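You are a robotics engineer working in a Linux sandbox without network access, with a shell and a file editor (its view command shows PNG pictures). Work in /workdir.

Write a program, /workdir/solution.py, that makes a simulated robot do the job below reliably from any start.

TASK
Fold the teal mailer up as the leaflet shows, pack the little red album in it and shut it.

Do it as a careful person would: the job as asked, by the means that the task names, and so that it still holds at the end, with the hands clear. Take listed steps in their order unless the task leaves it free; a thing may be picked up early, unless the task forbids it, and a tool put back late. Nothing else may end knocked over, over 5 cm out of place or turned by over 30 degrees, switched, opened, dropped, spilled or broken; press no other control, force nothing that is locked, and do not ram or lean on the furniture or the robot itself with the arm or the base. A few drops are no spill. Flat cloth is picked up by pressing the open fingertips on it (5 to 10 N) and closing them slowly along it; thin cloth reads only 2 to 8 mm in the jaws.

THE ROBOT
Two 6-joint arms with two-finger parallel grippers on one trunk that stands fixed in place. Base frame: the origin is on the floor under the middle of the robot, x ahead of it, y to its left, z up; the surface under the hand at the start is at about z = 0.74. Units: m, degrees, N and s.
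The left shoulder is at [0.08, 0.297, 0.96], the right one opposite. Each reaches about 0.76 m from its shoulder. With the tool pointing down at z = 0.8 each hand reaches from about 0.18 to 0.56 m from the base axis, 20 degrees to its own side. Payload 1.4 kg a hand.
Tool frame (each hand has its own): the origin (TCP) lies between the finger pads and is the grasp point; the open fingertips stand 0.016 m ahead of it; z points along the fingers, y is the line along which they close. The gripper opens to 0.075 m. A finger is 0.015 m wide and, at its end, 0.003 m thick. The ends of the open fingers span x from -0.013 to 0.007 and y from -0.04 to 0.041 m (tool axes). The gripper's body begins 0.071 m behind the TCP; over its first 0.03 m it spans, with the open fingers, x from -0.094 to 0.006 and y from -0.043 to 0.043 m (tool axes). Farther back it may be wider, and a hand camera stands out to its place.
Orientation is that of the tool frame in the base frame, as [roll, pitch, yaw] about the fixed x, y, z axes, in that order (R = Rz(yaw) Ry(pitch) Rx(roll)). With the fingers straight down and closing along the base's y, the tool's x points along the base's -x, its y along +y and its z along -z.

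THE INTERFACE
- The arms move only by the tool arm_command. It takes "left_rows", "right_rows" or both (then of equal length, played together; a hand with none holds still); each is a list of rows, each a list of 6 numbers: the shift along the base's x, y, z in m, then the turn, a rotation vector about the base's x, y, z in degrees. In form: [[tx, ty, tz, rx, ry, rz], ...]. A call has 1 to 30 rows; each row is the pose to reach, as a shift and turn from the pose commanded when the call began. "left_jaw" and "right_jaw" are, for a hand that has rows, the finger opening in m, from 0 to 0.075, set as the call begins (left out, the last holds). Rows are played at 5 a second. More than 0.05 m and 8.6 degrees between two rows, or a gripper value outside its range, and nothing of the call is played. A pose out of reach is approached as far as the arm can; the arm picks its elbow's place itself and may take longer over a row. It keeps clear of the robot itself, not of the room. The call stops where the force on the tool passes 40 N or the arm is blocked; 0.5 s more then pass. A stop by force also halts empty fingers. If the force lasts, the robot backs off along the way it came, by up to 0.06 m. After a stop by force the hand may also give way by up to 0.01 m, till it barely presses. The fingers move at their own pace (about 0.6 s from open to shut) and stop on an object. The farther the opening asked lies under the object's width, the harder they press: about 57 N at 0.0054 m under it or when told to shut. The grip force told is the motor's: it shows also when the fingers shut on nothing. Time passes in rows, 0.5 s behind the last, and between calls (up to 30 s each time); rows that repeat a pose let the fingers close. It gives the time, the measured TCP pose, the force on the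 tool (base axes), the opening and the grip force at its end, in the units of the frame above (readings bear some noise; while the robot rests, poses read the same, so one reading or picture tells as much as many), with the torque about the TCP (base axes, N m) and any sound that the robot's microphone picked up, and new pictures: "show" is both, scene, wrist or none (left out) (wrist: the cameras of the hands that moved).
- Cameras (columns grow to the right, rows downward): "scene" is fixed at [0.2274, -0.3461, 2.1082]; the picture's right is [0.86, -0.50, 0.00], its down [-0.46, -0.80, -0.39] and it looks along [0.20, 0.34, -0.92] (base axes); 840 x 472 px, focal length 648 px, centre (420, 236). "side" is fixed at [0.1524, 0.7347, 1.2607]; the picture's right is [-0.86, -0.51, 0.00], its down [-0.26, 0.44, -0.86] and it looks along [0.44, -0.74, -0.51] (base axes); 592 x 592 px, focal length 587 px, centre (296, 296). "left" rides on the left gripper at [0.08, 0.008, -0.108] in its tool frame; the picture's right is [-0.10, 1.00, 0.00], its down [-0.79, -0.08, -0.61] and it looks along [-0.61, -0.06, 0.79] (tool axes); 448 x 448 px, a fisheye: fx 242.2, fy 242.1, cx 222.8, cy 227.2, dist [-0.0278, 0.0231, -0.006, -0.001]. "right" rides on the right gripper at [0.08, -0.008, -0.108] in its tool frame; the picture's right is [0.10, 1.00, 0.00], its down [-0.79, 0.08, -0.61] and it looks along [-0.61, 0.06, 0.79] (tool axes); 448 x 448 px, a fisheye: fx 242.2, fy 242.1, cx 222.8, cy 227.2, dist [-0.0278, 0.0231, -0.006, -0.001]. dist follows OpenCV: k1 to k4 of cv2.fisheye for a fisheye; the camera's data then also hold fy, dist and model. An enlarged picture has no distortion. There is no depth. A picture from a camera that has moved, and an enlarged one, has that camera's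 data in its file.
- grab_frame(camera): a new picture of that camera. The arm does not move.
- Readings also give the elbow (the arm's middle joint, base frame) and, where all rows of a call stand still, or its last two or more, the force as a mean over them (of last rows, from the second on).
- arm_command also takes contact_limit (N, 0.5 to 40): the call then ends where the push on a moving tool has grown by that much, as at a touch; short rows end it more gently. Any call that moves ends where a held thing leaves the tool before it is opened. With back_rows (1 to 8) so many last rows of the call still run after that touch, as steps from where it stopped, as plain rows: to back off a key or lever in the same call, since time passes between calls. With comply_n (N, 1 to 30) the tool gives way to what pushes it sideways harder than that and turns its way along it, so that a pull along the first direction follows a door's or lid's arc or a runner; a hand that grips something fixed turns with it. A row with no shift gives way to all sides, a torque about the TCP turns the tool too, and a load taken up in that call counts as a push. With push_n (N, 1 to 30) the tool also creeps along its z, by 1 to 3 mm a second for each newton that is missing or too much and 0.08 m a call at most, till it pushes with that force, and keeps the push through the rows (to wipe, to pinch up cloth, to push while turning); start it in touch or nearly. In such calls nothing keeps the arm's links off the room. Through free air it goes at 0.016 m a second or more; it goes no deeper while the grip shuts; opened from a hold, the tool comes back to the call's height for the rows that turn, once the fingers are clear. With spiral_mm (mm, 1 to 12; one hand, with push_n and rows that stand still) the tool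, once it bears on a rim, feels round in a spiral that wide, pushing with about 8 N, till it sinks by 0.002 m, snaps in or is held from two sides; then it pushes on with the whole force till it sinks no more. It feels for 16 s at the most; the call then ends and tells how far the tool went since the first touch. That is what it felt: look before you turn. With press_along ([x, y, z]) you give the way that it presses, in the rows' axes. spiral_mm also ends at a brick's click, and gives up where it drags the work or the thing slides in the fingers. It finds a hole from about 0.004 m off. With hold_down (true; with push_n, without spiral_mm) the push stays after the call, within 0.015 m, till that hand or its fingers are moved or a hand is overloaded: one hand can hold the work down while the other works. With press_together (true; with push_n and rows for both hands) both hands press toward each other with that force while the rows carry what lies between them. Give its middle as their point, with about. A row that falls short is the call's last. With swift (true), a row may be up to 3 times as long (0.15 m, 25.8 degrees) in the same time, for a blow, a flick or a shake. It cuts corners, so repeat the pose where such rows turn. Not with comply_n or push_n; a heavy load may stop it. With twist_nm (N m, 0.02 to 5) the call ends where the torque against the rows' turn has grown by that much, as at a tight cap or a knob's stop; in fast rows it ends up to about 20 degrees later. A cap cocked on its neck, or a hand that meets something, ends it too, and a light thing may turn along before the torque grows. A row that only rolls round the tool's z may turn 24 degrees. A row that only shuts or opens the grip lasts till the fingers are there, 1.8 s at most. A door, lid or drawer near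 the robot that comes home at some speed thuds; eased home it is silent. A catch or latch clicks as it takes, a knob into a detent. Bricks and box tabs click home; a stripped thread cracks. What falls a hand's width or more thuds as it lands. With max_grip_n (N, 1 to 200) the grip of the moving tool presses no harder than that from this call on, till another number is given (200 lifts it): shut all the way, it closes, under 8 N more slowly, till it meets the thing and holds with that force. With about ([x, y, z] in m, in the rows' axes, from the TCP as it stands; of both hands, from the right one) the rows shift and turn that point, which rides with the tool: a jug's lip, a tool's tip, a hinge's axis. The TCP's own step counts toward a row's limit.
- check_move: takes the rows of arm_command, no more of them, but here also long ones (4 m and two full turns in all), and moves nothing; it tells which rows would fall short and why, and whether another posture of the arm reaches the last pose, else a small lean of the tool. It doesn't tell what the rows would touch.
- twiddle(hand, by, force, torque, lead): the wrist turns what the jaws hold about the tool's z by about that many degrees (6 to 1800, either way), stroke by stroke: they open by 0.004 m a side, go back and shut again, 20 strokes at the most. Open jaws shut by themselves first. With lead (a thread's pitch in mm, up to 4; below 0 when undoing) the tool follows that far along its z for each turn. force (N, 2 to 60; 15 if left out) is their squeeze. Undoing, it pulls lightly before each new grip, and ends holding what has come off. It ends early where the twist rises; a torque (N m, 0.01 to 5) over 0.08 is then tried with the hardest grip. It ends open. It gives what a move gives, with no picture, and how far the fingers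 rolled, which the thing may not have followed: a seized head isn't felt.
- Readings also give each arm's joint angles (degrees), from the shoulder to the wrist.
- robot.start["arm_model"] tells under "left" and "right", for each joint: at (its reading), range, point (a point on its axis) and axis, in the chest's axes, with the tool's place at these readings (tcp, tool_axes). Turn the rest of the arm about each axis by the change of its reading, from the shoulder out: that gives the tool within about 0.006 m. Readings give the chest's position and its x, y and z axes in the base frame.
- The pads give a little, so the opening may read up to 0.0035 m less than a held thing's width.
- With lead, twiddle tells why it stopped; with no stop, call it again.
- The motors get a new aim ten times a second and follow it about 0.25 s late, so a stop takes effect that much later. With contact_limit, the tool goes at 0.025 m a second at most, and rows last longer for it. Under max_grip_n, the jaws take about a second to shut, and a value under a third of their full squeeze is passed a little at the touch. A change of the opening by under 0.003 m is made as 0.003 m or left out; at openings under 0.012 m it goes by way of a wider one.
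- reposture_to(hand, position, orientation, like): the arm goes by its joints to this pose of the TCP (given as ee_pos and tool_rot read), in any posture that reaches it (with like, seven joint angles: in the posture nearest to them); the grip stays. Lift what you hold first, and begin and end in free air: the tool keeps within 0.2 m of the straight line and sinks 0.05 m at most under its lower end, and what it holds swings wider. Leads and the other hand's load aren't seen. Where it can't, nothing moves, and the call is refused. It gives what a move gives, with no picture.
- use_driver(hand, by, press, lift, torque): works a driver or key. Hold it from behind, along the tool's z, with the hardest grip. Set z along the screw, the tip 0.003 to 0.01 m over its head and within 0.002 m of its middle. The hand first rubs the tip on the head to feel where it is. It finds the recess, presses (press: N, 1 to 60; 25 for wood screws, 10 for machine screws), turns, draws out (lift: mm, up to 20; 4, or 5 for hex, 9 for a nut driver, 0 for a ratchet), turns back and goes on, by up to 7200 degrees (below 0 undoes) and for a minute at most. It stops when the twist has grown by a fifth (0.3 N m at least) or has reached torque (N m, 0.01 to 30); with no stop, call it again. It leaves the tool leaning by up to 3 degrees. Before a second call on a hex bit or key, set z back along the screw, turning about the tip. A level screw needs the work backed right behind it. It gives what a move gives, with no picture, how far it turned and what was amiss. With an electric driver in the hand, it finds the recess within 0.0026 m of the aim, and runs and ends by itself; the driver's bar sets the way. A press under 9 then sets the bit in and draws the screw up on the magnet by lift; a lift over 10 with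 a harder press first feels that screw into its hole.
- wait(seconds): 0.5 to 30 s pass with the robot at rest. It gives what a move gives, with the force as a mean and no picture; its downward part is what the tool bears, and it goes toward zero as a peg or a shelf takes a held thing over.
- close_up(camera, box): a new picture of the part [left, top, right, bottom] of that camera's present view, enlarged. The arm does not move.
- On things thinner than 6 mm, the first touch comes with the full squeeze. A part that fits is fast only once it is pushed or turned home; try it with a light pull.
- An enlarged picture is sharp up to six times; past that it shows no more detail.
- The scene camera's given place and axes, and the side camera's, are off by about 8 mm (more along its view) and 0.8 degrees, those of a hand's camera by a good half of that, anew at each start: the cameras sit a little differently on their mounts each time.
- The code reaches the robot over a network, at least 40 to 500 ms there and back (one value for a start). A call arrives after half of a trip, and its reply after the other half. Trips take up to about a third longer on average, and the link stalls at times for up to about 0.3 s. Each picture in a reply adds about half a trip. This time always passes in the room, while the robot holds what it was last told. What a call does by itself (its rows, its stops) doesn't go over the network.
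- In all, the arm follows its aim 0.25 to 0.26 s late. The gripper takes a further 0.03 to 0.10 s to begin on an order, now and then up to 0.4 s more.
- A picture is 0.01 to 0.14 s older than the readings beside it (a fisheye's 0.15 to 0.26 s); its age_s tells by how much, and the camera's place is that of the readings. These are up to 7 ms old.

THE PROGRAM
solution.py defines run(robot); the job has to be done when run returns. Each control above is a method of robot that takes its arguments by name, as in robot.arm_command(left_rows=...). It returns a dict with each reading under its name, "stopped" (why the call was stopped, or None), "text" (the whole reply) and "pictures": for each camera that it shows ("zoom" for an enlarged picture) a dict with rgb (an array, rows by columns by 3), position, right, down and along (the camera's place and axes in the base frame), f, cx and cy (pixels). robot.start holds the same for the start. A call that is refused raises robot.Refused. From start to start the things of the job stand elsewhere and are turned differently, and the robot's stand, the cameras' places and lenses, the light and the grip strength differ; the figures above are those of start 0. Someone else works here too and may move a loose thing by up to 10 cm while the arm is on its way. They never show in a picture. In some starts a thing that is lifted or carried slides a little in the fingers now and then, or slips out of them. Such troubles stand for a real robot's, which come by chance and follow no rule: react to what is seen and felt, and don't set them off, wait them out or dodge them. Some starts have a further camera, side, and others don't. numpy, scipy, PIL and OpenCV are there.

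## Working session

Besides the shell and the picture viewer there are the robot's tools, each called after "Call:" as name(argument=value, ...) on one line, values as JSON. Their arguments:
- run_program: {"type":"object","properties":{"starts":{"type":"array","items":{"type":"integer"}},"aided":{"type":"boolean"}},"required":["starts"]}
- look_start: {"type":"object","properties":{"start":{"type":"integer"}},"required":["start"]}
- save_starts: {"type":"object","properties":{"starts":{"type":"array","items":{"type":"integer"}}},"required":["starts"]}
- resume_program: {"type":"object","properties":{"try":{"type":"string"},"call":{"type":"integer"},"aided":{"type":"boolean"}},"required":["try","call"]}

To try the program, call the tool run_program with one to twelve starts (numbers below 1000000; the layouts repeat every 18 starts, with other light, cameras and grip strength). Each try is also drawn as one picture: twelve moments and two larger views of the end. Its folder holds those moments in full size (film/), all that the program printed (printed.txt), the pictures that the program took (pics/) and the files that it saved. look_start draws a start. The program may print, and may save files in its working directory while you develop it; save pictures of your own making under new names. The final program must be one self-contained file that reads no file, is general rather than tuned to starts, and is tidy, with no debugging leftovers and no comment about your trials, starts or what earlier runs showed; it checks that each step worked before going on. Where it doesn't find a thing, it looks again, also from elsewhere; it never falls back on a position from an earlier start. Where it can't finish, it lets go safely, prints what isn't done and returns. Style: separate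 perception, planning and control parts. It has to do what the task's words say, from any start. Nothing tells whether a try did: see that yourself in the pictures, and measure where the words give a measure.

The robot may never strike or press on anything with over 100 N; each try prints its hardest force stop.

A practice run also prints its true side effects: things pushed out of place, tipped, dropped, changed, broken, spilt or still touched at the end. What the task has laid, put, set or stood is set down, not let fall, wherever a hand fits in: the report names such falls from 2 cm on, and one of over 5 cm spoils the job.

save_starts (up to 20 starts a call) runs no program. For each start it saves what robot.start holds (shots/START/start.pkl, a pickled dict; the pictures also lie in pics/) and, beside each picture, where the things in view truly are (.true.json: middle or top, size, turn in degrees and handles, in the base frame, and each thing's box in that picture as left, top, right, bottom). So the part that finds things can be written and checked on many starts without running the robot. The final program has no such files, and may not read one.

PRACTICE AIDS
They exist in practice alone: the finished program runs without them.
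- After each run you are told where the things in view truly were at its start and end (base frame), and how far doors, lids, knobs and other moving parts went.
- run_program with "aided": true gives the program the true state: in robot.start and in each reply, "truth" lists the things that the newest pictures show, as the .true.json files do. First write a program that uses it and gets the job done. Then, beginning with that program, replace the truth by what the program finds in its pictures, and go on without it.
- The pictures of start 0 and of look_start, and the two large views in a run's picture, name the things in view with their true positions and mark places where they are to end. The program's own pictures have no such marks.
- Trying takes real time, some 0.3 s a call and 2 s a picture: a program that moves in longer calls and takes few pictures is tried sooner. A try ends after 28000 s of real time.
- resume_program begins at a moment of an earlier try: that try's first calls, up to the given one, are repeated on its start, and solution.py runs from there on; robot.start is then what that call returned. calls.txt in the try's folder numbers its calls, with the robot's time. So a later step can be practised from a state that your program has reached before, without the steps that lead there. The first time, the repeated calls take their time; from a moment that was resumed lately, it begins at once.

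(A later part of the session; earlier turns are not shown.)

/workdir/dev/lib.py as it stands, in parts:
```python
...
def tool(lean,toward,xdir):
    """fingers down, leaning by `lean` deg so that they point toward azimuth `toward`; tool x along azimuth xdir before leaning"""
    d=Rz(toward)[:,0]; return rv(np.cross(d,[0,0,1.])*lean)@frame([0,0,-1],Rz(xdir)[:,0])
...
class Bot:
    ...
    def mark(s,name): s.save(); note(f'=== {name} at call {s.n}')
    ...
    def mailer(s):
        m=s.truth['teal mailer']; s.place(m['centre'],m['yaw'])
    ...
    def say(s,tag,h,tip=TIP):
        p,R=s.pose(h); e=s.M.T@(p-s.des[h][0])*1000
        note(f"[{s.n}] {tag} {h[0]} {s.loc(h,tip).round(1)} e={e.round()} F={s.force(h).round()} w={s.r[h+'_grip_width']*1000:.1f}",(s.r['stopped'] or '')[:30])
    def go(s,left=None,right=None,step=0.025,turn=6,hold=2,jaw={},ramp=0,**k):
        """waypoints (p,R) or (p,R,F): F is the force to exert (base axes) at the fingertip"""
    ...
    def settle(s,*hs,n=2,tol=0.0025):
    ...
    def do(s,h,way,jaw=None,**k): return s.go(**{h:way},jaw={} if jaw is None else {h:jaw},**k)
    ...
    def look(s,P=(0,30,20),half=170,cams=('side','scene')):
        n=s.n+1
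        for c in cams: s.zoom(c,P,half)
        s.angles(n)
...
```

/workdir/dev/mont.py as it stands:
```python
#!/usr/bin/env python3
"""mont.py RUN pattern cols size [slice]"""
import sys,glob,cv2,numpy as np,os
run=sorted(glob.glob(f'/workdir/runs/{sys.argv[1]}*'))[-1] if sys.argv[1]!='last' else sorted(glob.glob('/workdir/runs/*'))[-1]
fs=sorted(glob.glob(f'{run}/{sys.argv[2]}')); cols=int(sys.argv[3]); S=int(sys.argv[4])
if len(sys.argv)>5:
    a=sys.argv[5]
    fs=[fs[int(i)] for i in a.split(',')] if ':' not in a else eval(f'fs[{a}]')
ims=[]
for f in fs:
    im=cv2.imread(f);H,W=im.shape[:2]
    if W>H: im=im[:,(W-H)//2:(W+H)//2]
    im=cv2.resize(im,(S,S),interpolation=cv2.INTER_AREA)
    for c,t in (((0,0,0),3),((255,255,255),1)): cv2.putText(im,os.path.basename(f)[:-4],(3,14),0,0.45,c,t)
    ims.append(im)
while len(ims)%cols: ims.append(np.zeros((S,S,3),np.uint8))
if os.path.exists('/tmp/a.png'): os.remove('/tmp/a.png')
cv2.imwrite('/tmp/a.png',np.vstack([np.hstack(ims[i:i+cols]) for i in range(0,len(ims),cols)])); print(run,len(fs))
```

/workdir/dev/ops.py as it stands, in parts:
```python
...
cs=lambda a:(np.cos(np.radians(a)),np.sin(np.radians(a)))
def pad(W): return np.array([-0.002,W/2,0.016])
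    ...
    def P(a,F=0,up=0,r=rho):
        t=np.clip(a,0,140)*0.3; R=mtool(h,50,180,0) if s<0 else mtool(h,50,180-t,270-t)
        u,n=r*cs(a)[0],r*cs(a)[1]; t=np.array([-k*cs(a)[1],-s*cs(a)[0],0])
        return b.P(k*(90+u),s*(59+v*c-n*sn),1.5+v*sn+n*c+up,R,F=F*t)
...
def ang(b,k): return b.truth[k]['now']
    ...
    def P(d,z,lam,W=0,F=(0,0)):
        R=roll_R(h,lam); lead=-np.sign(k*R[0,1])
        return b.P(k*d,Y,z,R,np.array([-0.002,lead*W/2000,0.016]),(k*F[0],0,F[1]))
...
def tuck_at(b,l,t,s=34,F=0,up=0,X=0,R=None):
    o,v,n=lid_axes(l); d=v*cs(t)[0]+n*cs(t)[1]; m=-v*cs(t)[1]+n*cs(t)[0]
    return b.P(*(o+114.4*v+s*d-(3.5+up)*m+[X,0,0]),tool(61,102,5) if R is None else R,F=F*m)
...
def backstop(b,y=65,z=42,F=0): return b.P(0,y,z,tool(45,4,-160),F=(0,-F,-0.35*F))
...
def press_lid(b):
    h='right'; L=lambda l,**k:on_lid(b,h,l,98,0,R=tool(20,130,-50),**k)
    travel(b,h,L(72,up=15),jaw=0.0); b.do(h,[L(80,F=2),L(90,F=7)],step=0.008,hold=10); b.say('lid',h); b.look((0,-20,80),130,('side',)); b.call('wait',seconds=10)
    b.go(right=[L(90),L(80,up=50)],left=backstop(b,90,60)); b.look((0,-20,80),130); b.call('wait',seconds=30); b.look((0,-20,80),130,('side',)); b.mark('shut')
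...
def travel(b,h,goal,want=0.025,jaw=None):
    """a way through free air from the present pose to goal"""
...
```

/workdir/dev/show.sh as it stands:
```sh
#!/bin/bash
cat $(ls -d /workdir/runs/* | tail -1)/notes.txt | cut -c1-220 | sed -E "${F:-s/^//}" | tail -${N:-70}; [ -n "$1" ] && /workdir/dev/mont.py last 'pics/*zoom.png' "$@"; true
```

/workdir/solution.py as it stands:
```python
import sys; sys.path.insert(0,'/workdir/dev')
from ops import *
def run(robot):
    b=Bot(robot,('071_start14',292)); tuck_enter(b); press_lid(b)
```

```bash
cd /workdir; sed -i 's/push((l,t),(l-3,t+18,3),(61,88,5.5))/push((l,t,0),(l-3,t+18,3),(61,88,5.5))/' dev/ops.py; python dev/dry.py 14 | tail -20
```

```text
call 293: {'l:l': 6}
call 294: {'l:l': 6}
call 295: {'l:l': 6}
call 297: {'l:l': 6, 'r:tf': 6}
call 299: {'l:l': 6, 'r:tf': 1}
call 301: {'l:l': 6, 'r:tf': 1}
call 305: {'r:l': 0, 'r:tf': 0}
call 308: {'r:l': 0, 'r:tf': 0}
dry ok 312 calls
```

Call:
resume_program(try="071_start14", call=292, aided=true)

```text
start 14: the program ran to its end; ended at 745 s after 26 calls; force stops 0; side effects: none; picture: runs/073_start14/film.png
truly, at the start (base frame, m): teal mailer middle [0.43, 0.047, 0.741], turned -79.0 degrees; little red album middle [0.632, -0.148, 0.751], turned -163.0 degrees; teal mailer inside top [0.434, 0.048, 0.743], turned -79.0 degrees; teal mailer left front ear middle [0.326, 0.145, 0.741], turned to -0.0 degrees (shut 90.0, open 0.0); teal mailer front wall middle [0.347, 0.031, 0.741], turned to 0.0 degrees (shut 90.0, open 0.0); teal mailer left outer wall middle [0.408, 0.165, 0.741], turned to -0.0 degrees (shut 90.0, open 0.0); teal mailer left wall top middle [0.402, 0.194, 0.741], turned to 0.0 degrees (shut 90.0, open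 0.0); teal mailer left inner wall middle [0.397, 0.223, 0.741], turned to 0.0 degrees (shut 90.0, open 0.0); teal mailer right front ear middle [0.369, -0.083, 0.741], turned to -0.0 degrees (shut 90.0, open 0.0); teal mailer left back ear middle [0.491, 0.177, 0.741], turned to 0.0 degrees (shut 90.0, open 0.0); teal mailer back wall middle [0.515, 0.063, 0.741], turned to -0.0 degrees (shut 90.0, open 0.0); teal mailer right outer wall middle [0.453, -0.071, 0.741], turned to -0.0 degrees (shut 90.0, open 0.0); teal mailer right wall top middle [0.458, -0.1, 0.741], turned to 0.0 degrees (shut 90.0, open 0.0); teal mailer right back ear middle [0.535, -0.051, 0.741], turned to 0.0 degrees (shut 90.0, open 0.0); teal mailer right inner wall middle [0.464, -0.129, 0.741], turned to 0.0 degrees (shut 90.0, open 0.0); teal mailer left lid wing middle [0.579, 0.178, 0.741], turned to 0.0 degrees (shut 90.0, open 0.0)
truly, at the end (base frame, m): teal mailer middle [0.456, 0.006, 0.741], turned -75.0 degrees; little red album middle [0.439, 0.011, 0.754], turned 17.0 degrees; teal mailer back wall middle [0.512, 0.021, 0.768], turned to 91.3 degrees (shut 90.0, open 0.0); teal mailer lid middle [0.46, 0.007, 0.815], turned to 67.7 degrees (shut 90.0, open 0.0); teal mailer tuck flap middle [0.39, -0.012, 0.823], turned to 54.5 degrees (shut 90.0, open 0.0); teal mailer left lid wing middle [0.43, 0.084, 0.798], turned to 88.0 degrees (shut 90.0, open 0.0); teal mailer left wall top middle [0.432, 0.093, 0.794], turned to 90.5 degrees (shut 90.0, open 0.0); teal mailer left outer wall middle [0.431, 0.096, 0.768], turned to 89.5 degrees (shut 90.0, open 0.0); teal mailer right lid wing middle [0.473, -0.075, 0.798], turned to 88.0 degrees (shut 90.0, open 0.0); teal mailer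 front wall middle [0.399, -0.01, 0.768], turned to 90.7 degrees (shut 90.0, open 0.0); teal mailer right wall top middle [0.479, -0.081, 0.795], turned to 87.6 degrees (shut 90.0, open 0.0); teal mailer right inner wall middle [0.478, -0.078, 0.769], turned to 91.6 degrees (shut 90.0, open 0.0); teal mailer right outer wall middle [0.48, -0.085, 0.768], turned to 89.5 degrees (shut 90.0, open 0.0); mailer leaflet middle [0.767, 0.371, 0.873], turned -38.0 degrees
truly, parts that move: teal mailer left front ear turns from 90 (shut) to 0 (open) degrees: -0 at the start, -0 to -0 on the way, -0 at the end; teal mailer front wall turns from 90 (shut) to 0 (open) degrees: 0 at the start, 0 to 91.5 on the way, 90.7 at the end; teal mailer left outer wall turns from 90 (shut) to 0 (open) degrees: -0 at the start, -0 to 89.5 on the way, 89.5 at the end; teal mailer left wall top turns from 90 (shut) to 0 (open) degrees: 0 at the start, 0 to 90.8 on the way, 90.5 at the end; teal mailer left inner wall turns from 90 (shut) to 0 (open) degrees: 0 at the start, 0 to 0 on the way, 0 at the end; teal mailer right front ear turns from 90 (shut) to 0 (open) degrees: -0 at the start, -0 to 89.5 on the way, 89.5 at the end; teal mailer left back ear turns from 90 (shut) to 0 (open) degrees: 0 at the start, 0 to 0 on the way, 0 at the end; teal mailer back wall turns from 90 (shut) to 0 (open) degrees: -0 at the start, -0 to 91.5 on the way, 91.3 at the end
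```

```bash
cd /workdir; F='s/ (l|r)(be|fe|iw|ow|wt|lw)=[0-9]+//g;s/array//g;/settle/d' dev/show.sh 6 230 1:
```

```text
    travel right cost 0.8
[297] tip r [  6.6 -63.4  77.7] e=[ 6. -2. -6.] F=[ 3. -7.  2.] w=0.0 
[297] stop l [-1.  64.2 38.2] e=[-1. -1. -4.] F=[-0.  6.  1.] w=0.0 
       bw=90 fw=91 l=67 tf=73 [ 1. -5.  1.] 6 0
[299] tip r [  8.7 -52.   78.4] e=[ 8. -2. -2.] F=[ 3. -8.  3.] w=0.0 
[299] stop l [-2.7 69.9 37.9] e=[-3.  5. -4.] F=[-1.  7. -0.] w=0.0 
       bw=90 fw=91 l=67 tf=88 [1. 1. 3.] 9 1
   gap error -6.1
[301] tip r [  8.7 -51.4  78.4] e=[ 8. -1. -2.] F=[ 4. -9.  3.] w=0.0 
[301] stop l [-2.9 69.5 37.9] e=[-3.  4. -4.] F=[1. 8. 0.] w=0.0 
       bw=90 fw=91 l=66 tf=88 [1. 1. 2.] 9 1
   gap error -5.2
[303] tip r [  6.6 -48.6  80.5] e=[6. 2. 0.] F=[  4. -11.   5.] w=0.0 
[303] stop l [-3.8 68.9 37.5] e=[-4.  3. -4.] F=[ 0.  8. -0.] w=0.0 
       bw=90 fw=91 l=66 tf=93 [1. 2. 1.] 9 0
   gap error -1.8
[305] tip r [ -5.7 -27.7  71.6] e=[-6. 25. 23.] F=[ 0. -4.  1.] w=0.0 
[305] stop l [-4.2 63.5 37.6] e=[-4. -2. -4.] F=[-0.  6.  3.] w=0.0 
       bw=90 fw=91 l=47 tf=134 [ 2. -2.  1.] 11 0
=== tuck in at call 306
       bw=90 fw=91 l=47 tf=70 [ 2. -3.  1.] 11 0
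=== tuck released at call 309
    travel right cost 0.9
[311] lid r [  3.4 -51.5  55.8] e=[  3. -12.  -0.] F=[ 1. -3. 13.] w=0.0 
       bw=92 fw=92 l=86 tf=51 [ 2. 11.  1.] 1 0
       bw=91 fw=91 l=68 tf=54 [ 1. 23.  1.] 0 0
       bw=91 fw=91 l=68 tf=54 [ 1. 23.  1.] 0 0
=== shut at call 318
/workdir/runs/073_start14 11
```

View /tmp/a.png

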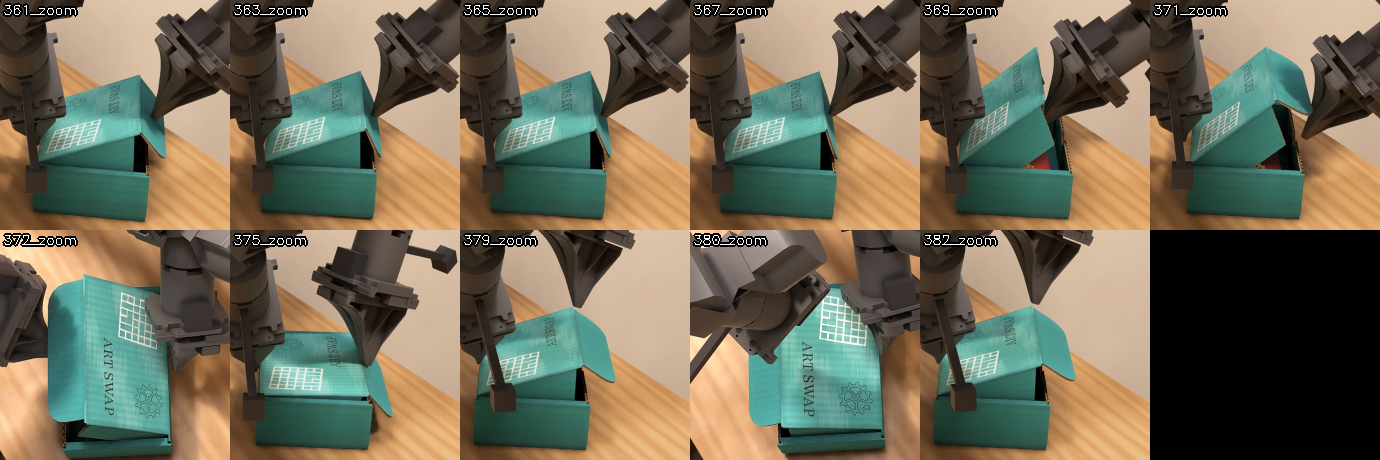

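```bash
cd /workdir; cat >> dev/ops.py <<'EOF'
def tuck_enter2(b):
    h='right'; l=ang(b,'lid'); t=ang(b,'tuck flap'); R=rv([0,15,0])@tool(40,90,-30)
    T=lambda l,t,F=0,s=30,**k:tuck_at(b,l,t,s,F,R=R,**k)
    b.do('left',backstop(b,67)); b.do(h,T(l,t,up=12),jaw=0.0); b.settle(h)
    def push(*ws):
        b.go(right=[T(*w) for w in ws],left=[backstop(b,F=0.7*w[2]*cs(180-w[0]-w[1])[0]) for w in ws],step=0.008); b.say('tip',h); b.say('stop','left'); b.look((0,-20,80),130,('side',))
    push((l,t,0),(l+6,t+15,2),(58,100,3.5))
    push((62,114,4))
    push((70,114,4))
    push((80,108,3.5)); b.mark('tuck in')
    b.go(right=[T(77,100,0,up=5),T(70,100,0,up=25)],left=backstop(b,70)); b.look((0,-20,80),130); b.mailer(); b.mark('tuck released')
EOF
cat > solution.py <<'EOF'
import sys; sys.path.insert(0,'/workdir/dev')
from ops import *
def run(robot):
    b=Bot(robot,('073_start14',309)); tuck_enter2(b); press_lid(b)
EOF
python dev/dry.py 14 | tail -20
```

```text
call 310: {'r:tf': 1, 'l:l': 6}
call 311: {'l:l': 6}
call 312: {'l:l': 6}
call 314: {'l:l': 6, 'r:tf': 3}
call 316: {'l:l': 6, 'r:tf': 1}
call 318: {'l:l': 6, 'r:tf': 1}
call 320: {'l:l': 6, 'r:tf': 1}
call 324: {'r:l': 0, 'r:tf': 0}
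call 327: {'r:l': 0, 'r:tf': 0}
dry ok 331 calls
```

Call:
resume_program(try="073_start14", call=309, aided=true)

```text
start 14: the program ran to its end; ended at 760 s after 23 calls; force stops 0; side effects: swap box flap is still touched; picture: runs/074_start14/film.png
truly, at the start (base frame, m): teal mailer middle [0.43, 0.047, 0.741], turned -79.0 degrees; little red album middle [0.632, -0.148, 0.751], turned -163.0 degrees; teal mailer inside top [0.434, 0.048, 0.743], turned -79.0 degrees; teal mailer left front ear middle [0.326, 0.145, 0.741], turned to -0.0 degrees (shut 90.0, open 0.0); teal mailer front wall middle [0.347, 0.031, 0.741], turned to 0.0 degrees (shut 90.0, open 0.0); teal mailer left outer wall middle [0.408, 0.165, 0.741], turned to -0.0 degrees (shut 90.0, open 0.0); teal mailer left wall top middle [0.402, 0.194, 0.741], turned to 0.0 degrees (shut 90.0, open 0.0); teal mailer left inner wall middle [0.397, 0.223, 0.741], turned to 0.0 degrees (shut 90.0, open 0.0); teal mailer right front ear middle [0.369, -0.083, 0.741], turned to -0.0 degrees (shut 90.0, open 0.0); teal mailer left back ear middle [0.491, 0.177, 0.741], turned to 0.0 degrees (shut 90.0, open 0.0); teal mailer back wall middle [0.515, 0.063, 0.741], turned to -0.0 degrees (shut 90.0, open 0.0); teal mailer right outer wall middle [0.453, -0.071, 0.741], turned to -0.0 degrees (shut 90.0, open 0.0); teal mailer right wall top middle [0.458, -0.1, 0.741], turned to 0.0 degrees (shut 90.0, open 0.0); teal mailer right back ear middle [0.535, -0.051, 0.741], turned to 0.0 degrees (shut 90.0, open 0.0); teal mailer right inner wall middle [0.464, -0.129, 0.741], turned to 0.0 degrees (shut 90.0, open 0.0); teal mailer left lid wing middle [0.579, 0.178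, 0.741], turned to 0.0 degrees (shut 90.0, open 0.0)
truly, at the end (base frame, m): teal mailer middle [0.46, 0.019, 0.741], turned -73.0 degrees; little red album middle [0.444, 0.024, 0.754], turned 19.0 degrees; teal mailer inside top [0.464, 0.02, 0.743], turned -73.0 degrees; teal mailer tuck flap middle [0.426, 0.008, 0.876], turned to 69.0 degrees (shut 90.0, open 0.0); teal mailer lid middle [0.482, 0.025, 0.839], turned to 39.3 degrees (shut 90.0, open 0.0); teal mailer back wall middle [0.517, 0.036, 0.768], turned to 90.2 degrees (shut 90.0, open 0.0); teal mailer left lid wing middle [0.442, 0.101, 0.828], turned to 85.0 degrees (shut 90.0, open 0.0); teal mailer right lid wing middle [0.491, -0.06, 0.828], turned to 85.1 degrees (shut 90.0, open 0.0); teal mailer left wall top middle [0.434, 0.105, 0.794], turned to 90.7 degrees (shut 90.0, open 0.0); teal mailer left inner wall middle [0.435, 0.101, 0.768], turned to 88.6 degrees (shut 90.0, open 0.0); teal mailer front wall middle [0.404, 0.002, 0.768], turned to 90.5 degrees (shut 90.0, open 0.0); teal mailer right wall top middle [0.486, -0.068, 0.795], turned to 87.6 degrees (shut 90.0, open 0.0); teal mailer left outer wall middle [0.433, 0.108, 0.768], turned to 89.4 degrees (shut 90.0, open 0.0); teal mailer right inner wall middle [0.485, -0.064, 0.769], turned to 91.6 degrees (shut 90.0, open 0.0); teal mailer right outer wall middle [0.487, -0.071, 0.768], turned to 89.4 degrees (shut 90.0, open 0.0); teal mailer right front ear middle [0.455, -0.077, 0.767], turned to 89.5 degrees (shut 90.0, open 0.0)
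truly, parts that move: teal mailer left front ear turns from 90 (shut) to 0 (open) degrees: -0 at the start, -0 to -0 on the way, -0 at the end; teal mailer front wall turns from 90 (shut) to 0 (open) degrees: 0 at the start, 0 to 90.7 on the way, 90.5 at the end; teal mailer left outer wall turns from 90 (shut) to 0 (open) degrees: -0 at the start, -0 to 89.5 on the way, 89.4 at the end; teal mailer left wall top turns from 90 (shut) to 0 (open) degrees: 0 at the start, 0 to 90.8 on the way, 90.7 at the end; teal mailer left inner wall turns from 90 (shut) to 0 (open) degrees: 0 at the start, 0 to 88.6 on the way, 88.6 at the end; teal mailer right front ear turns from 90 (shut) to 0 (open) degrees: -0 at the start, -0 to 89.5 on the way, 89.5 at the end; teal mailer left back ear turns from 90 (shut) to 0 (open) degrees: 0 at the start, 0 to 0 on the way, 0 at the end; teal mailer back wall turns from 90 (shut) to 0 (open) degrees: -0 at the start, -0 to 90.7 on the way, 90.2 at the end
```

```bash
cd /workdir; F='s/ (l|r)(be|fe|iw|ow|wt|lw)=[0-9]+//g;s/array//g;/settle/d' dev/show.sh 6 230 1:
```

```text
[313] tip r [  4.8 -49.1  86.4] e=[ 5.  3. -3.] F=[-0. -1.  1.] w=0.0 
[313] stop l [ 0.6 63.  41.7] e=[ 1. -2. -0.] F=[1. 5. 0.] w=0.0 
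       bw=90 fw=91 l=32 tf=60 [-1. -6.  1.] 4 0
[315] tip r [  4.7 -46.3  76.5] e=[ 4.  1. -2.] F=[ 2. -6.  1.] w=0.0 
[315] stop l [ 0.5 63.1 41.9] e=[ 0. -2. -0.] F=[1. 6. 1.] w=0.0 
       bw=90 fw=91 l=31 tf=74 [-1. -6.  1.] 4 0
[317] tip r [  3.7 -41.6  68. ] e=[3. 8. 4.] F=[ 1. -3.  1.] w=0.0 
[317] stop l [ 0.5 63.6 42.2] e=[ 0. -1.  0.] F=[-0.  5.  0.] w=0.0 
       bw=90 fw=91 l=31 tf=85 [-1. -6.  1.] 4 0
[319] tip r [ -0.  -36.5  56.5] e=[-0. 16. 11.] F=[-1. -2.  2.] w=0.0 
[319] stop l [ 0.3 62.7 42. ] e=[ 0. -2. -0.] F=[ 1.  3. -0.] w=0.0 
       bw=90 fw=91 l=31 tf=95 [-1. -7.  1.] 4 0
=== tuck in at call 320
       bw=90 fw=91 l=31 tf=70 [-1. -7.  1.] 4 0
=== tuck released at call 323
    travel right cost 0.8
[325] lid r [  8.5 -69.   33.5] e=[  8. -28. -22.] F=[-1. -1.  3.] w=0.0 
       bw=90 fw=91 l=77 tf=75 [-0. 14.  1.] 3 0
       bw=90 fw=90 l=40 tf=70 [-7. 37.  1.] -2 0
       bw=90 fw=90 l=39 tf=69 [-7. 37.  1.] -2 0
=== shut at call 332
/workdir/runs/074_start14 10
```

View /tmp/a.png

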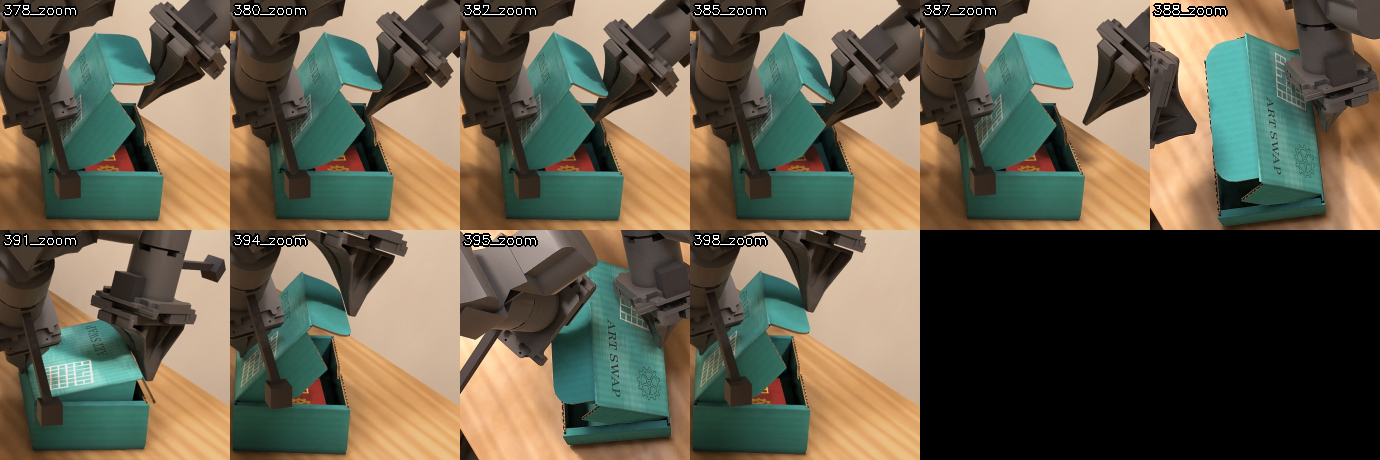

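```bash
cd /workdir; python - <<'EOF'
s=open('dev/ops.py').read()
s=s.replace("b.do('left',backstop(b,67)); b.do(h,T(l,t,up=12),jaw=0.0); b.settle(h)","b.shape.update(l=l,tf=t); b.do(h,b.P(0,-125,95,R)); travel(b,h,T(l,t,up=18),jaw=0.0); b.do('left',backstop(b,67)); b.settle(h)")
s=s.replace("""    push((80,108,3.5)); b.mark('tuck in')
    b.go(right=[T(77,100,0,up=5),T(70,100,0,up=25)],left=backstop(b,70)); b.look((0,-20,80),130); b.mailer(); b.mark('tuck released')""","""    push((80,108,3.5)); b.mark('tuck in')
    b.go(right=[T(77,100,0,up=5),T(70,100,0,up=25)],left=backstop(b,70)); b.look((0,-20,80),130); b.mailer(); b.mark('tuck released'); b.shape.update(l=70,tf=100)""")
open('dev/ops.py','w').write(s)
EOF
python dev/dry.py 14 | tail -20
```

```text
call 312: {'l:l': 4}
call 313: {'l:l': 3}
call 315: {'l:l': 3, 'r:tf': 2}
call 317: {'l:l': 3, 'r:tf': 1}
call 319: {'l:l': 3, 'r:tf': 1}
call 321: {'l:l': 4, 'r:tf': 1}
call 325: {'r:l': 2, 'r:tf': 3}
call 328: {'r:l': 2, 'r:tf': 3}
dry ok 332 calls
```

Call:
resume_program(try="073_start14", call=309, aided=true)

```text
start 14: the program ran to its end; ended at 760 s after 23 calls; force stops 0; side effects: none; picture: runs/075_start14/film.png
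truly, at the start (base frame, m): teal mailer middle [0.43, 0.047, 0.741], turned -79.0 degrees; little red album middle [0.632, -0.148, 0.751], turned -163.0 degrees; teal mailer inside top [0.434, 0.048, 0.743], turned -79.0 degrees; teal mailer left front ear middle [0.326, 0.145, 0.741], turned to -0.0 degrees (shut 90.0, open 0.0); teal mailer front wall middle [0.347, 0.031, 0.741], turned to 0.0 degrees (shut 90.0, open 0.0); teal mailer left outer wall middle [0.408, 0.165, 0.741], turned to -0.0 degrees (shut 90.0, open 0.0); teal mailer left wall top middle [0.402, 0.194, 0.741], turned to 0.0 degrees (shut 90.0, open 0.0); teal mailer left inner wall middle [0.397, 0.223, 0.741], turned to 0.0 degrees (shut 90.0, open 0.0); teal mailer right front ear middle [0.369, -0.083, 0.741], turned to -0.0 degrees (shut 90.0, open 0.0); teal mailer left back ear middle [0.491, 0.177, 0.741], turned to 0.0 degrees (shut 90.0, open 0.0); teal mailer back wall middle [0.515, 0.063, 0.741], turned to -0.0 degrees (shut 90.0, open 0.0); teal mailer right outer wall middle [0.453, -0.071, 0.741], turned to -0.0 degrees (shut 90.0, open 0.0); teal mailer right wall top middle [0.458, -0.1, 0.741], turned to 0.0 degrees (shut 90.0, open 0.0); teal mailer right back ear middle [0.535, -0.051, 0.741], turned to 0.0 degrees (shut 90.0, open 0.0); teal mailer right inner wall middle [0.464, -0.129, 0.741], turned to 0.0 degrees (shut 90.0, open 0.0); teal mailer left lid wing middle [0.579, 0.178, 0.741], turned to 0.0 degrees (shut 90.0, open 0.0)
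truly, at the end (base frame, m): teal mailer middle [0.457, 0.015, 0.741], turned -71.0 degrees; little red album middle [0.44, 0.02, 0.754], turned 20.0 degrees; teal mailer back wall middle [0.513, 0.034, 0.768], turned to 90.5 degrees (shut 90.0, open 0.0); teal mailer lid middle [0.462, 0.017, 0.816], turned to 67.8 degrees (shut 90.0, open 0.0); teal mailer tuck flap middle [0.398, -0.005, 0.819], turned to 72.5 degrees (shut 90.0, open 0.0); teal mailer left lid wing middle [0.427, 0.092, 0.798], turned to 88.0 degrees (shut 90.0, open 0.0); teal mailer left wall top middle [0.428, 0.101, 0.794], turned to 90.7 degrees (shut 90.0, open 0.0); teal mailer right lid wing middle [0.48, -0.064, 0.798], turned to 88.0 degrees (shut 90.0, open 0.0); teal mailer left outer wall middle [0.427, 0.104, 0.768], turned to 89.5 degrees (shut 90.0, open 0.0); teal mailer front wall middle [0.401, -0.004, 0.768], turned to 90.5 degrees (shut 90.0, open 0.0); teal mailer right wall top middle [0.486, -0.07, 0.795], turned to 87.6 degrees (shut 90.0, open 0.0); teal mailer right inner wall middle [0.485, -0.067, 0.769], turned to 91.6 degrees (shut 90.0, open 0.0); teal mailer right outer wall middle [0.487, -0.073, 0.768], turned to 89.5 degrees (shut 90.0, open 0.0); teal mailer right front ear middle [0.455, -0.081, 0.766], turned to 89.5 degrees (shut 90.0, open 0.0); mailer leaflet middle [0.767, 0.371, 0.873], turned -38.0 degrees
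truly, parts that move: teal mailer left front ear turns from 90 (shut) to 0 (open) degrees: -0 at the start, -0 to -0 on the way, -0 at the end; teal mailer front wall turns from 90 (shut) to 0 (open) degrees: 0 at the start, 0 to 90.6 on the way, 90.5 at the end; teal mailer left outer wall turns from 90 (shut) to 0 (open) degrees: -0 at the start, -0 to 89.5 on the way, 89.5 at the end; teal mailer left wall top turns from 90 (shut) to 0 (open) degrees: 0 at the start, 0 to 90.8 on the way, 90.7 at the end; teal mailer left inner wall turns from 90 (shut) to 0 (open) degrees: 0 at the start, 0 to 88.5 on the way, 88.5 at the end; teal mailer right front ear turns from 90 (shut) to 0 (open) degrees: -0 at the start, -0 to 89.5 on the way, 89.5 at the end; teal mailer left back ear turns from 90 (shut) to 0 (open) degrees: 0 at the start, 0 to 0 on the way, 0 at the end; teal mailer back wall turns from 90 (shut) to 0 (open) degrees: -0 at the start, -0 to 90.7 on the way, 90.5 at the end
```

```bash
cd /workdir; F='s/ (l|r)(be|fe|iw|ow|wt|lw)=[0-9]+//g;s/array//g;/settle/d' dev/show.sh 6 230 1:
```

```text
    travel right cost 0.3
[313] tip r [  3.9 -52.4  86.8] e=[ 4.  0. -2.] F=[-1. -4.  3.] w=0.0 
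[313] stop l [-1.9 63.  37.5] e=[-2. -2. -4.] F=[ 2.  5. -1.] w=0.0 
       bw=90 fw=91 l=56 tf=107 [-4. -7.  1.] 4 0
[315] tip r [  0.2 -36.7  87.7] e=[ 0. 10.  8.] F=[ 1. -4.  2.] w=0.0 
[315] stop l [-2.  62.8 37.5] e=[-2. -2. -4.] F=[ 1.  5. -1.] w=0.0 
       bw=90 fw=91 l=43 tf=126 [-3. -7.  1.] 4 0
[317] tip r [ -1.  -32.4  78.9] e=[-1. 17. 14.] F=[ 1. -2.  2.] w=0.0 
[317] stop l [-2.  62.5 37.6] e=[-2. -3. -4.] F=[ 0.  5. -2.] w=0.0 
       bw=90 fw=91 l=42 tf=129 [-3. -7.  1.] 4 0
[319] tip r [ -1.3 -32.7  62.6] e=[-1. 19. 17.] F=[ 0. -1.  2.] w=0.0 
[319] stop l [-2.1 62.5 37.7] e=[-2. -3. -4.] F=[ 1.  4. -1.] w=0.0 
       bw=90 fw=91 l=42 tf=124 [-3. -7.  1.] 4 0
=== tuck in at call 320
       bw=90 fw=91 l=42 tf=73 [-3. -4.  1.] 4 0
=== tuck released at call 323
    travel right cost 0.6
[325] lid r [  7.8 -64.1  37.4] e=[  7. -24. -18.] F=[-1. -1.  3.] w=0.0 
       bw=90 fw=91 l=81 tf=77 [-0. 12.  1.] 2 0
       bw=90 fw=90 l=68 tf=72 [-2. 30.  1.] 0 0
       bw=90 fw=90 l=68 tf=72 [-2. 30.  1.] 0 0
=== shut at call 332
/workdir/runs/075_start14 10
```

View /tmp/a.png

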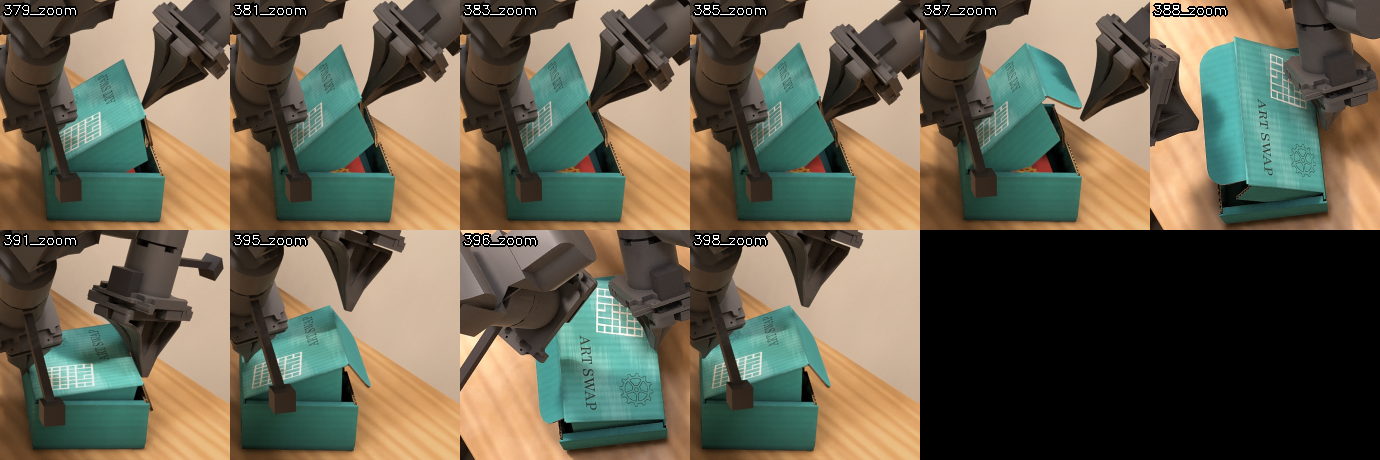

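```bash
cd /workdir; cat >> dev/ops.py <<'EOF'
def astride(b,y,z,F=0,N=0,lean=15,W=0.046,X=10):
    """open jaws over the tuck's crease; the front fingertip at y,z"""
    R=rv([lean,0,0])@rv([0,12,0])@tool(0,0,0)
    return b.P(X,y,z,R,pad(W)*[1,-np.sign(R[1,1]),1],(0,F,-N))
def tuck_enter3(b):
    h='right'; l=ang(b,'lid'); t=ang(b,'tuck flap'); A=lambda *a,**k:astride(b,*a,**k); b.shape.update(l=l,tf=t)
    b.do('left',backstop(b,67,47)); travel(b,h,A(-80,108),jaw=0.046); b.settle(h)
    def push(*ws):
        b.go(right=[A(*w) for w in ws],left=[backstop(b,z=47,F=0.7*w[2]) for w in ws],step=0.008); b.say('tip',h,pad(0.046)*[1,-1,1]); b.say('stop','left'); b.look((0,-20,80),130,('side',))
    push((-78,88,0),(-66,80,3,3))
    push((-55,76,5.5,3))
    push((-44,74,6.5,3))
    push((-42,68,6.5,3))
    push((-45,55,6,3)); b.mark('tuck in')
    b.go(right=[A(-60,58,0,2),A(-72,66),A(-75,110)],left=backstop(b,70,47),step=0.012); b.look((0,-20,80),130); b.mailer(); b.mark('tuck released'); b.shape.update(l=70,tf=100)
EOF
cat > solution.py <<'EOF'
import sys; sys.path.insert(0,'/workdir/dev')
from ops import *
def run(robot):
    b=Bot(robot,('071_start14',292)); tuck_enter3(b); press_lid(b)
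EOF
python dev/dry.py 14 | tail -20; cat /tmp/dry/notes.txt | grep tip
```

```text
call 303: {'r:l': 7, 'r:tf': 3}
call 305: {'r:tf': 5}
call 309: {'r:l': 2, 'r:tf': 3}
call 312: {'r:l': 2, 'r:tf': 3}
dry ok 316 calls
[295] tip r [ 10.  -21.6  91.9] e=[0. 0. 0.] F=[-1.  2. -1.] w=46.0 
[297] tip r [ 10.  -10.6  87.9] e=[0. 0. 0.] F=[-1.  2. -1.] w=46.0 
[299] tip r [10.   0.4 85.9] e=[0. 0. 0.] F=[-1.  2. -1.] w=46.0 
[301] tip r [10.   2.4 79.9] e=[0. 0. 0.] F=[-1.  2. -1.] w=46.0 
[303] tip r [10.  -0.6 66.9] e=[0. 0. 0.] F=[-1.  2. -1.] w=46.0 
```

```bash
cd /workdir; sed -i "s/b.say('tip',h,pad(0.046)\*\[1,-1,1\])/b.say('tip',h,pad(0.046))/" dev/ops.py; python dev/dry.py 14 | tail -1
```

```text
dry ok 316 calls
```

Call:
resume_program(try="071_start14", call=292, aided=true)

```text
start 14: the program ran to its end; ended at 743 s after 26 calls; force stops 0; side effects: none; picture: runs/076_start14/film.png
truly, at the start (base frame, m): teal mailer middle [0.43, 0.047, 0.741], turned -79.0 degrees; little red album middle [0.632, -0.148, 0.751], turned -163.0 degrees; teal mailer inside top [0.434, 0.048, 0.743], turned -79.0 degrees; teal mailer left front ear middle [0.326, 0.145, 0.741], turned to -0.0 degrees (shut 90.0, open 0.0); teal mailer front wall middle [0.347, 0.031, 0.741], turned to 0.0 degrees (shut 90.0, open 0.0); teal mailer left outer wall middle [0.408, 0.165, 0.741], turned to -0.0 degrees (shut 90.0, open 0.0); teal mailer left wall top middle [0.402, 0.194, 0.741], turned to 0.0 degrees (shut 90.0, open 0.0); teal mailer left inner wall middle [0.397, 0.223, 0.741], turned to 0.0 degrees (shut 90.0, open 0.0); teal mailer right front ear middle [0.369, -0.083, 0.741], turned to -0.0 degrees (shut 90.0, open 0.0); teal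 mailer left back ear middle [0.491, 0.177, 0.741], turned to 0.0 degrees (shut 90.0, open 0.0); teal mailer back wall middle [0.515, 0.063, 0.741], turned to -0.0 degrees (shut 90.0, open 0.0); teal mailer right outer wall middle [0.453, -0.071, 0.741], turned to -0.0 degrees (shut 90.0, open 0.0); teal mailer right wall top middle [0.458, -0.1, 0.741], turned to 0.0 degrees (shut 90.0, open 0.0); teal mailer right back ear middle [0.535, -0.051, 0.741], turned to 0.0 degrees (shut 90.0, open 0.0); teal mailer right inner wall middle [0.464, -0.129, 0.741], turned to 0.0 degrees (shut 90.0, open 0.0); teal mailer left lid wing middle [0.579, 0.178, 0.741], turned to 0.0 degrees (shut 90.0, open 0.0)
truly, at the end (base frame, m): teal mailer middle [0.441, 0.003, 0.741], turned -77.0 degrees; little red album middle [0.426, 0.009, 0.754], turned 17.0 degrees; teal mailer back wall middle [0.498, 0.017, 0.768], turned to 91.4 degrees (shut 90.0, open 0.0); teal mailer tuck flap middle [0.371, -0.014, 0.825], turned to 39.9 degrees (shut 90.0, open 0.0); teal mailer lid middle [0.445, 0.004, 0.814], turned to 69.1 degrees (shut 90.0, open 0.0); teal mailer left lid wing middle [0.418, 0.082, 0.796], turned to 88.1 degrees (shut 90.0, open 0.0); teal mailer left wall top middle [0.42, 0.091, 0.794], turned to 90.7 degrees (shut 90.0, open 0.0); teal mailer left outer wall middle [0.419, 0.094, 0.768], turned to 89.5 degrees (shut 90.0, open 0.0); teal mailer front wall middle [0.384, -0.01, 0.768], turned to 91.2 degrees (shut 90.0, open 0.0); teal mailer right lid wing middle [0.456, -0.078, 0.796], turned to 88.1 degrees (shut 90.0, open 0.0); teal mailer right wall top middle [0.462, -0.085, 0.795], turned to 87.7 degrees (shut 90.0, open 0.0); teal mailer right inner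 wall middle [0.461, -0.081, 0.769], turned to 91.6 degrees (shut 90.0, open 0.0); teal mailer right outer wall middle [0.463, -0.088, 0.768], turned to 89.5 degrees (shut 90.0, open 0.0); mailer leaflet middle [0.767, 0.371, 0.873], turned -38.0 degrees
truly, parts that move: teal mailer left front ear turns from 90 (shut) to 0 (open) degrees: -0 at the start, -0 to -0 on the way, -0 at the end; teal mailer front wall turns from 90 (shut) to 0 (open) degrees: 0 at the start, 0 to 91.5 on the way, 91.2 at the end; teal mailer left outer wall turns from 90 (shut) to 0 (open) degrees: -0 at the start, -0 to 89.5 on the way, 89.5 at the end; teal mailer left wall top turns from 90 (shut) to 0 (open) degrees: 0 at the start, 0 to 90.8 on the way, 90.7 at the end; teal mailer left inner wall turns from 90 (shut) to 0 (open) degrees: 0 at the start, 0 to 88.5 on the way, 88.5 at the end; teal mailer right front ear turns from 90 (shut) to 0 (open) degrees: -0 at the start, -0 to 89.5 on the way, 89.5 at the end; teal mailer left back ear turns from 90 (shut) to 0 (open) degrees: 0 at the start, 0 to 0 on the way, 0 at the end; teal mailer back wall turns from 90 (shut) to 0 (open) degrees: -0 at the start, -0 to 91.5 on the way, 91.4 at the end
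```

```bash
cd /workdir; F='s/ (l|r)(be|fe|iw|ow|wt|lw)=[0-9]+//g;s/array//g;/settle/d' dev/show.sh 6 230 1:
```

```text
    travel right cost 0.5
[297] tip r [ 11.7 -69.6  76.9] e=[ 2. -3. -3.] F=[ 2. -5.  3.] w=46.2 
[297] stop l [-0.5 62.4 41.9] e=[-0. -3. -5.] F=[ 2.  6. -1.] w=0.0 
       bw=90 fw=91 l=71 tf=66 [-2. -8.  1.] 5 0
[299] tip r [ 14.1 -58.6  71.9] e=[ 4. -3. -4.] F=[ 3. -8.  2.] w=46.5 
[299] stop l [-1.4 63.8 41.6] e=[-1. -1. -5.] F=[-1.  5.  0.] w=0.0 
       bw=90 fw=91 l=71 tf=88 [-0. -4.  1.] 7 0
[301] tip r [ 17.1 -52.3  70.4] e=[ 7. -8. -4.] F=[  3. -10.   3.] w=46.7 
[301] stop l [-3.1 66.8 41.2] e=[-3.  2. -6.] F=[-0.  7. -2.] w=0.0 
       bw=90 fw=91 l=71 tf=91 [0. 0. 1.] 9 0
[303] tip r [ 17.7 -53.2  64.4] e=[  7. -10.  -4.] F=[ 1. -9.  4.] w=46.7 
[303] stop l [-3.5 67.2 41.2] e=[-3.  2. -6.] F=[-1.  6. -0.] w=0.0 
       bw=90 fw=91 l=74 tf=89 [0. 1. 1.] 10 0
[305] tip r [ 17.9 -53.9  57.9] e=[ 7. -8.  2.] F=[ 0. -9.  7.] w=46.9 
[305] stop l [-3.7 68.8 41.3] e=[-4.  3. -6.] F=[ 1.  8. -1.] w=0.0 
       bw=91 fw=91 l=78 tf=85 [0. 2. 1.] 10 0
=== tuck in at call 306
       bw=91 fw=91 l=80 tf=51 [0. 4. 1.] 9 0
=== tuck released at call 309
    travel right cost 0.7
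[311] lid r [  5.3 -44.6  59. ] e=[ 5. -5.  3.] F=[ 2. -2. 11.] w=0.0 
       bw=92 fw=91 l=87 tf=38 [0. 0. 1.] 0 0
       bw=91 fw=91 l=69 tf=40 [0. 0. 1.] 0 0
       bw=91 fw=91 l=69 tf=40 [0. 0. 1.] 0 0
=== shut at call 318
/workdir/runs/076_start14 11
```

View /tmp/a.png

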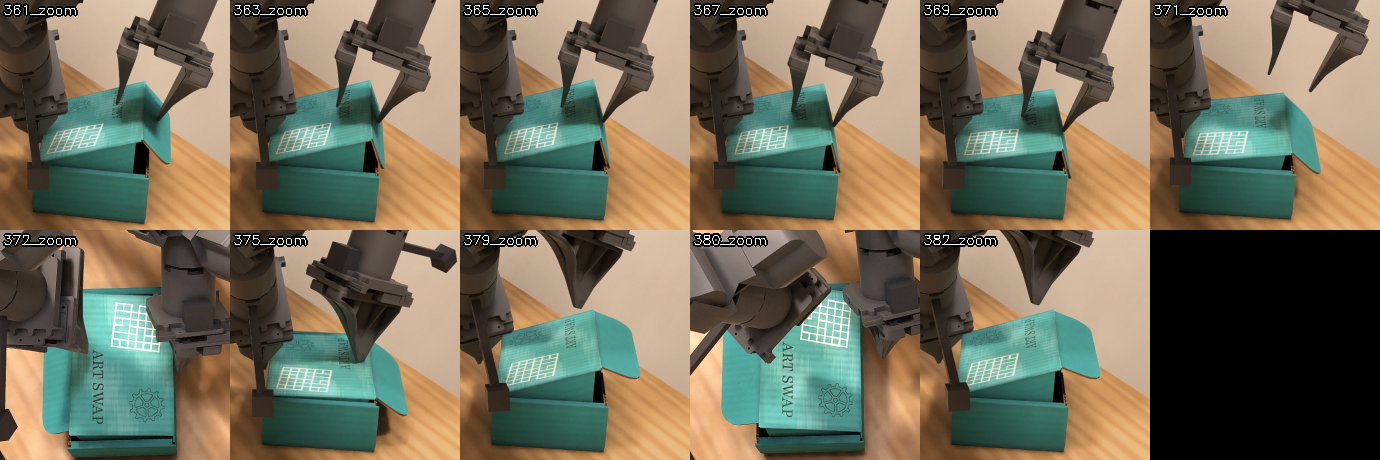

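```bash
cd /workdir; python - <<'EOF'
s=open('dev/ops.py').read()
s=s.replace("""    push((-78,88,0),(-66,80,3,3))
    push((-55,76,5.5,3))
    push((-44,74,6.5,3))
    push((-42,68,6.5,3))
""","""    push((-84,86,0),(-68,82,3,1))
    push((-55,84,5.5,1))
    push((-40,86,6.5,1))
    push((-40,72,6.5,3))
""").replace("travel(b,h,A(-80,108),jaw=0.046)","travel(b,h,A(-90,108),jaw=0.046)")
open('dev/ops.py','w').write(s)
EOF
python dev/dry.py 14 | tail -1
```

```text
dry ok 316 calls
```

Call:
resume_program(try="071_start14", call=292, aided=true)

```text
start 14: the program ran to its end; ended at 741 s after 25 calls; force stops 0; side effects: none; picture: runs/077_start14/film.png
truly, at the start (base frame, m): teal mailer middle [0.43, 0.047, 0.741], turned -79.0 degrees; little red album middle [0.632, -0.148, 0.751], turned -163.0 degrees; teal mailer inside top [0.434, 0.048, 0.743], turned -79.0 degrees; teal mailer left front ear middle [0.326, 0.145, 0.741], turned to -0.0 degrees (shut 90.0, open 0.0); teal mailer front wall middle [0.347, 0.031, 0.741], turned to 0.0 degrees (shut 90.0, open 0.0); teal mailer left outer wall middle [0.408, 0.165, 0.741], turned to -0.0 degrees (shut 90.0, open 0.0); teal mailer left wall top middle [0.402, 0.194, 0.741], turned to 0.0 degrees (shut 90.0, open 0.0); teal mailer left inner wall middle [0.397, 0.223, 0.741], turned to 0.0 degrees (shut 90.0, open 0.0); teal mailer right front ear middle [0.369, -0.083, 0.741], turned to -0.0 degrees (shut 90.0, open 0.0); teal mailer left back ear middle [0.491, 0.177, 0.741], turned to 0.0 degrees (shut 90.0, open 0.0); teal mailer back wall middle [0.515, 0.063, 0.741], turned to -0.0 degrees (shut 90.0, open 0.0); teal mailer right outer wall middle [0.453, -0.071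, 0.741], turned to -0.0 degrees (shut 90.0, open 0.0); teal mailer right wall top middle [0.458, -0.1, 0.741], turned to 0.0 degrees (shut 90.0, open 0.0); teal mailer right back ear middle [0.535, -0.051, 0.741], turned to 0.0 degrees (shut 90.0, open 0.0); teal mailer right inner wall middle [0.464, -0.129, 0.741], turned to 0.0 degrees (shut 90.0, open 0.0); teal mailer left lid wing middle [0.579, 0.178, 0.741], turned to 0.0 degrees (shut 90.0, open 0.0)
truly, at the end (base frame, m): teal mailer middle [0.442, 0.003, 0.741], turned -76.0 degrees; little red album middle [0.427, 0.008, 0.754], turned 17.0 degrees; teal mailer back wall middle [0.499, 0.017, 0.768], turned to 91.1 degrees (shut 90.0, open 0.0); teal mailer lid middle [0.444, 0.003, 0.807], turned to 76.2 degrees (shut 90.0, open 0.0); teal mailer left lid wing middle [0.418, 0.082, 0.789], turned to 88.3 degrees (shut 90.0, open 0.0); teal mailer left wall top middle [0.42, 0.09, 0.794], turned to 90.7 degrees (shut 90.0, open 0.0); teal mailer left outer wall middle [0.419, 0.094, 0.768], turned to 89.5 degrees (shut 90.0, open 0.0); teal mailer right lid wing middle [0.459, -0.078, 0.789], turned to 88.3 degrees (shut 90.0, open 0.0); teal mailer right wall top middle [0.464, -0.085, 0.795], turned to 87.7 degrees (shut 90.0, open 0.0); teal mailer tuck flap middle [0.373, -0.014, 0.804], turned to 55.8 degrees (shut 90.0, open 0.0); teal mailer right inner wall middle [0.463, -0.081, 0.769], turned to 91.6 degrees (shut 90.0, open 0.0); teal mailer right outer wall middle [0.465, -0.088, 0.768], turned to 89.5 degrees (shut 90.0, open 0.0); teal mailer front wall middle [0.385, -0.012, 0.768], turned to 90.6 degrees (shut 90.0, open 0.0); mailer leaflet middle [0.767, 0.371, 0.873], turned -38.0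 degrees
truly, parts that move: teal mailer left front ear turns from 90 (shut) to 0 (open) degrees: -0 at the start, -0 to -0 on the way, -0 at the end; teal mailer front wall turns from 90 (shut) to 0 (open) degrees: 0 at the start, 0 to 90.7 on the way, 90.6 at the end; teal mailer left outer wall turns from 90 (shut) to 0 (open) degrees: -0 at the start, -0 to 89.5 on the way, 89.5 at the end; teal mailer left wall top turns from 90 (shut) to 0 (open) degrees: 0 at the start, 0 to 90.8 on the way, 90.7 at the end; teal mailer left inner wall turns from 90 (shut) to 0 (open) degrees: 0 at the start, 0 to 0 on the way, 0 at the end; teal mailer right front ear turns from 90 (shut) to 0 (open) degrees: -0 at the start, -0 to 89.5 on the way, 89.5 at the end; teal mailer left back ear turns from 90 (shut) to 0 (open) degrees: 0 at the start, 0 to 0 on the way, 0 at the end; teal mailer back wall turns from 90 (shut) to 0 (open) degrees: -0 at the start, -0 to 91.1 on the way, 91.1 at the end
```

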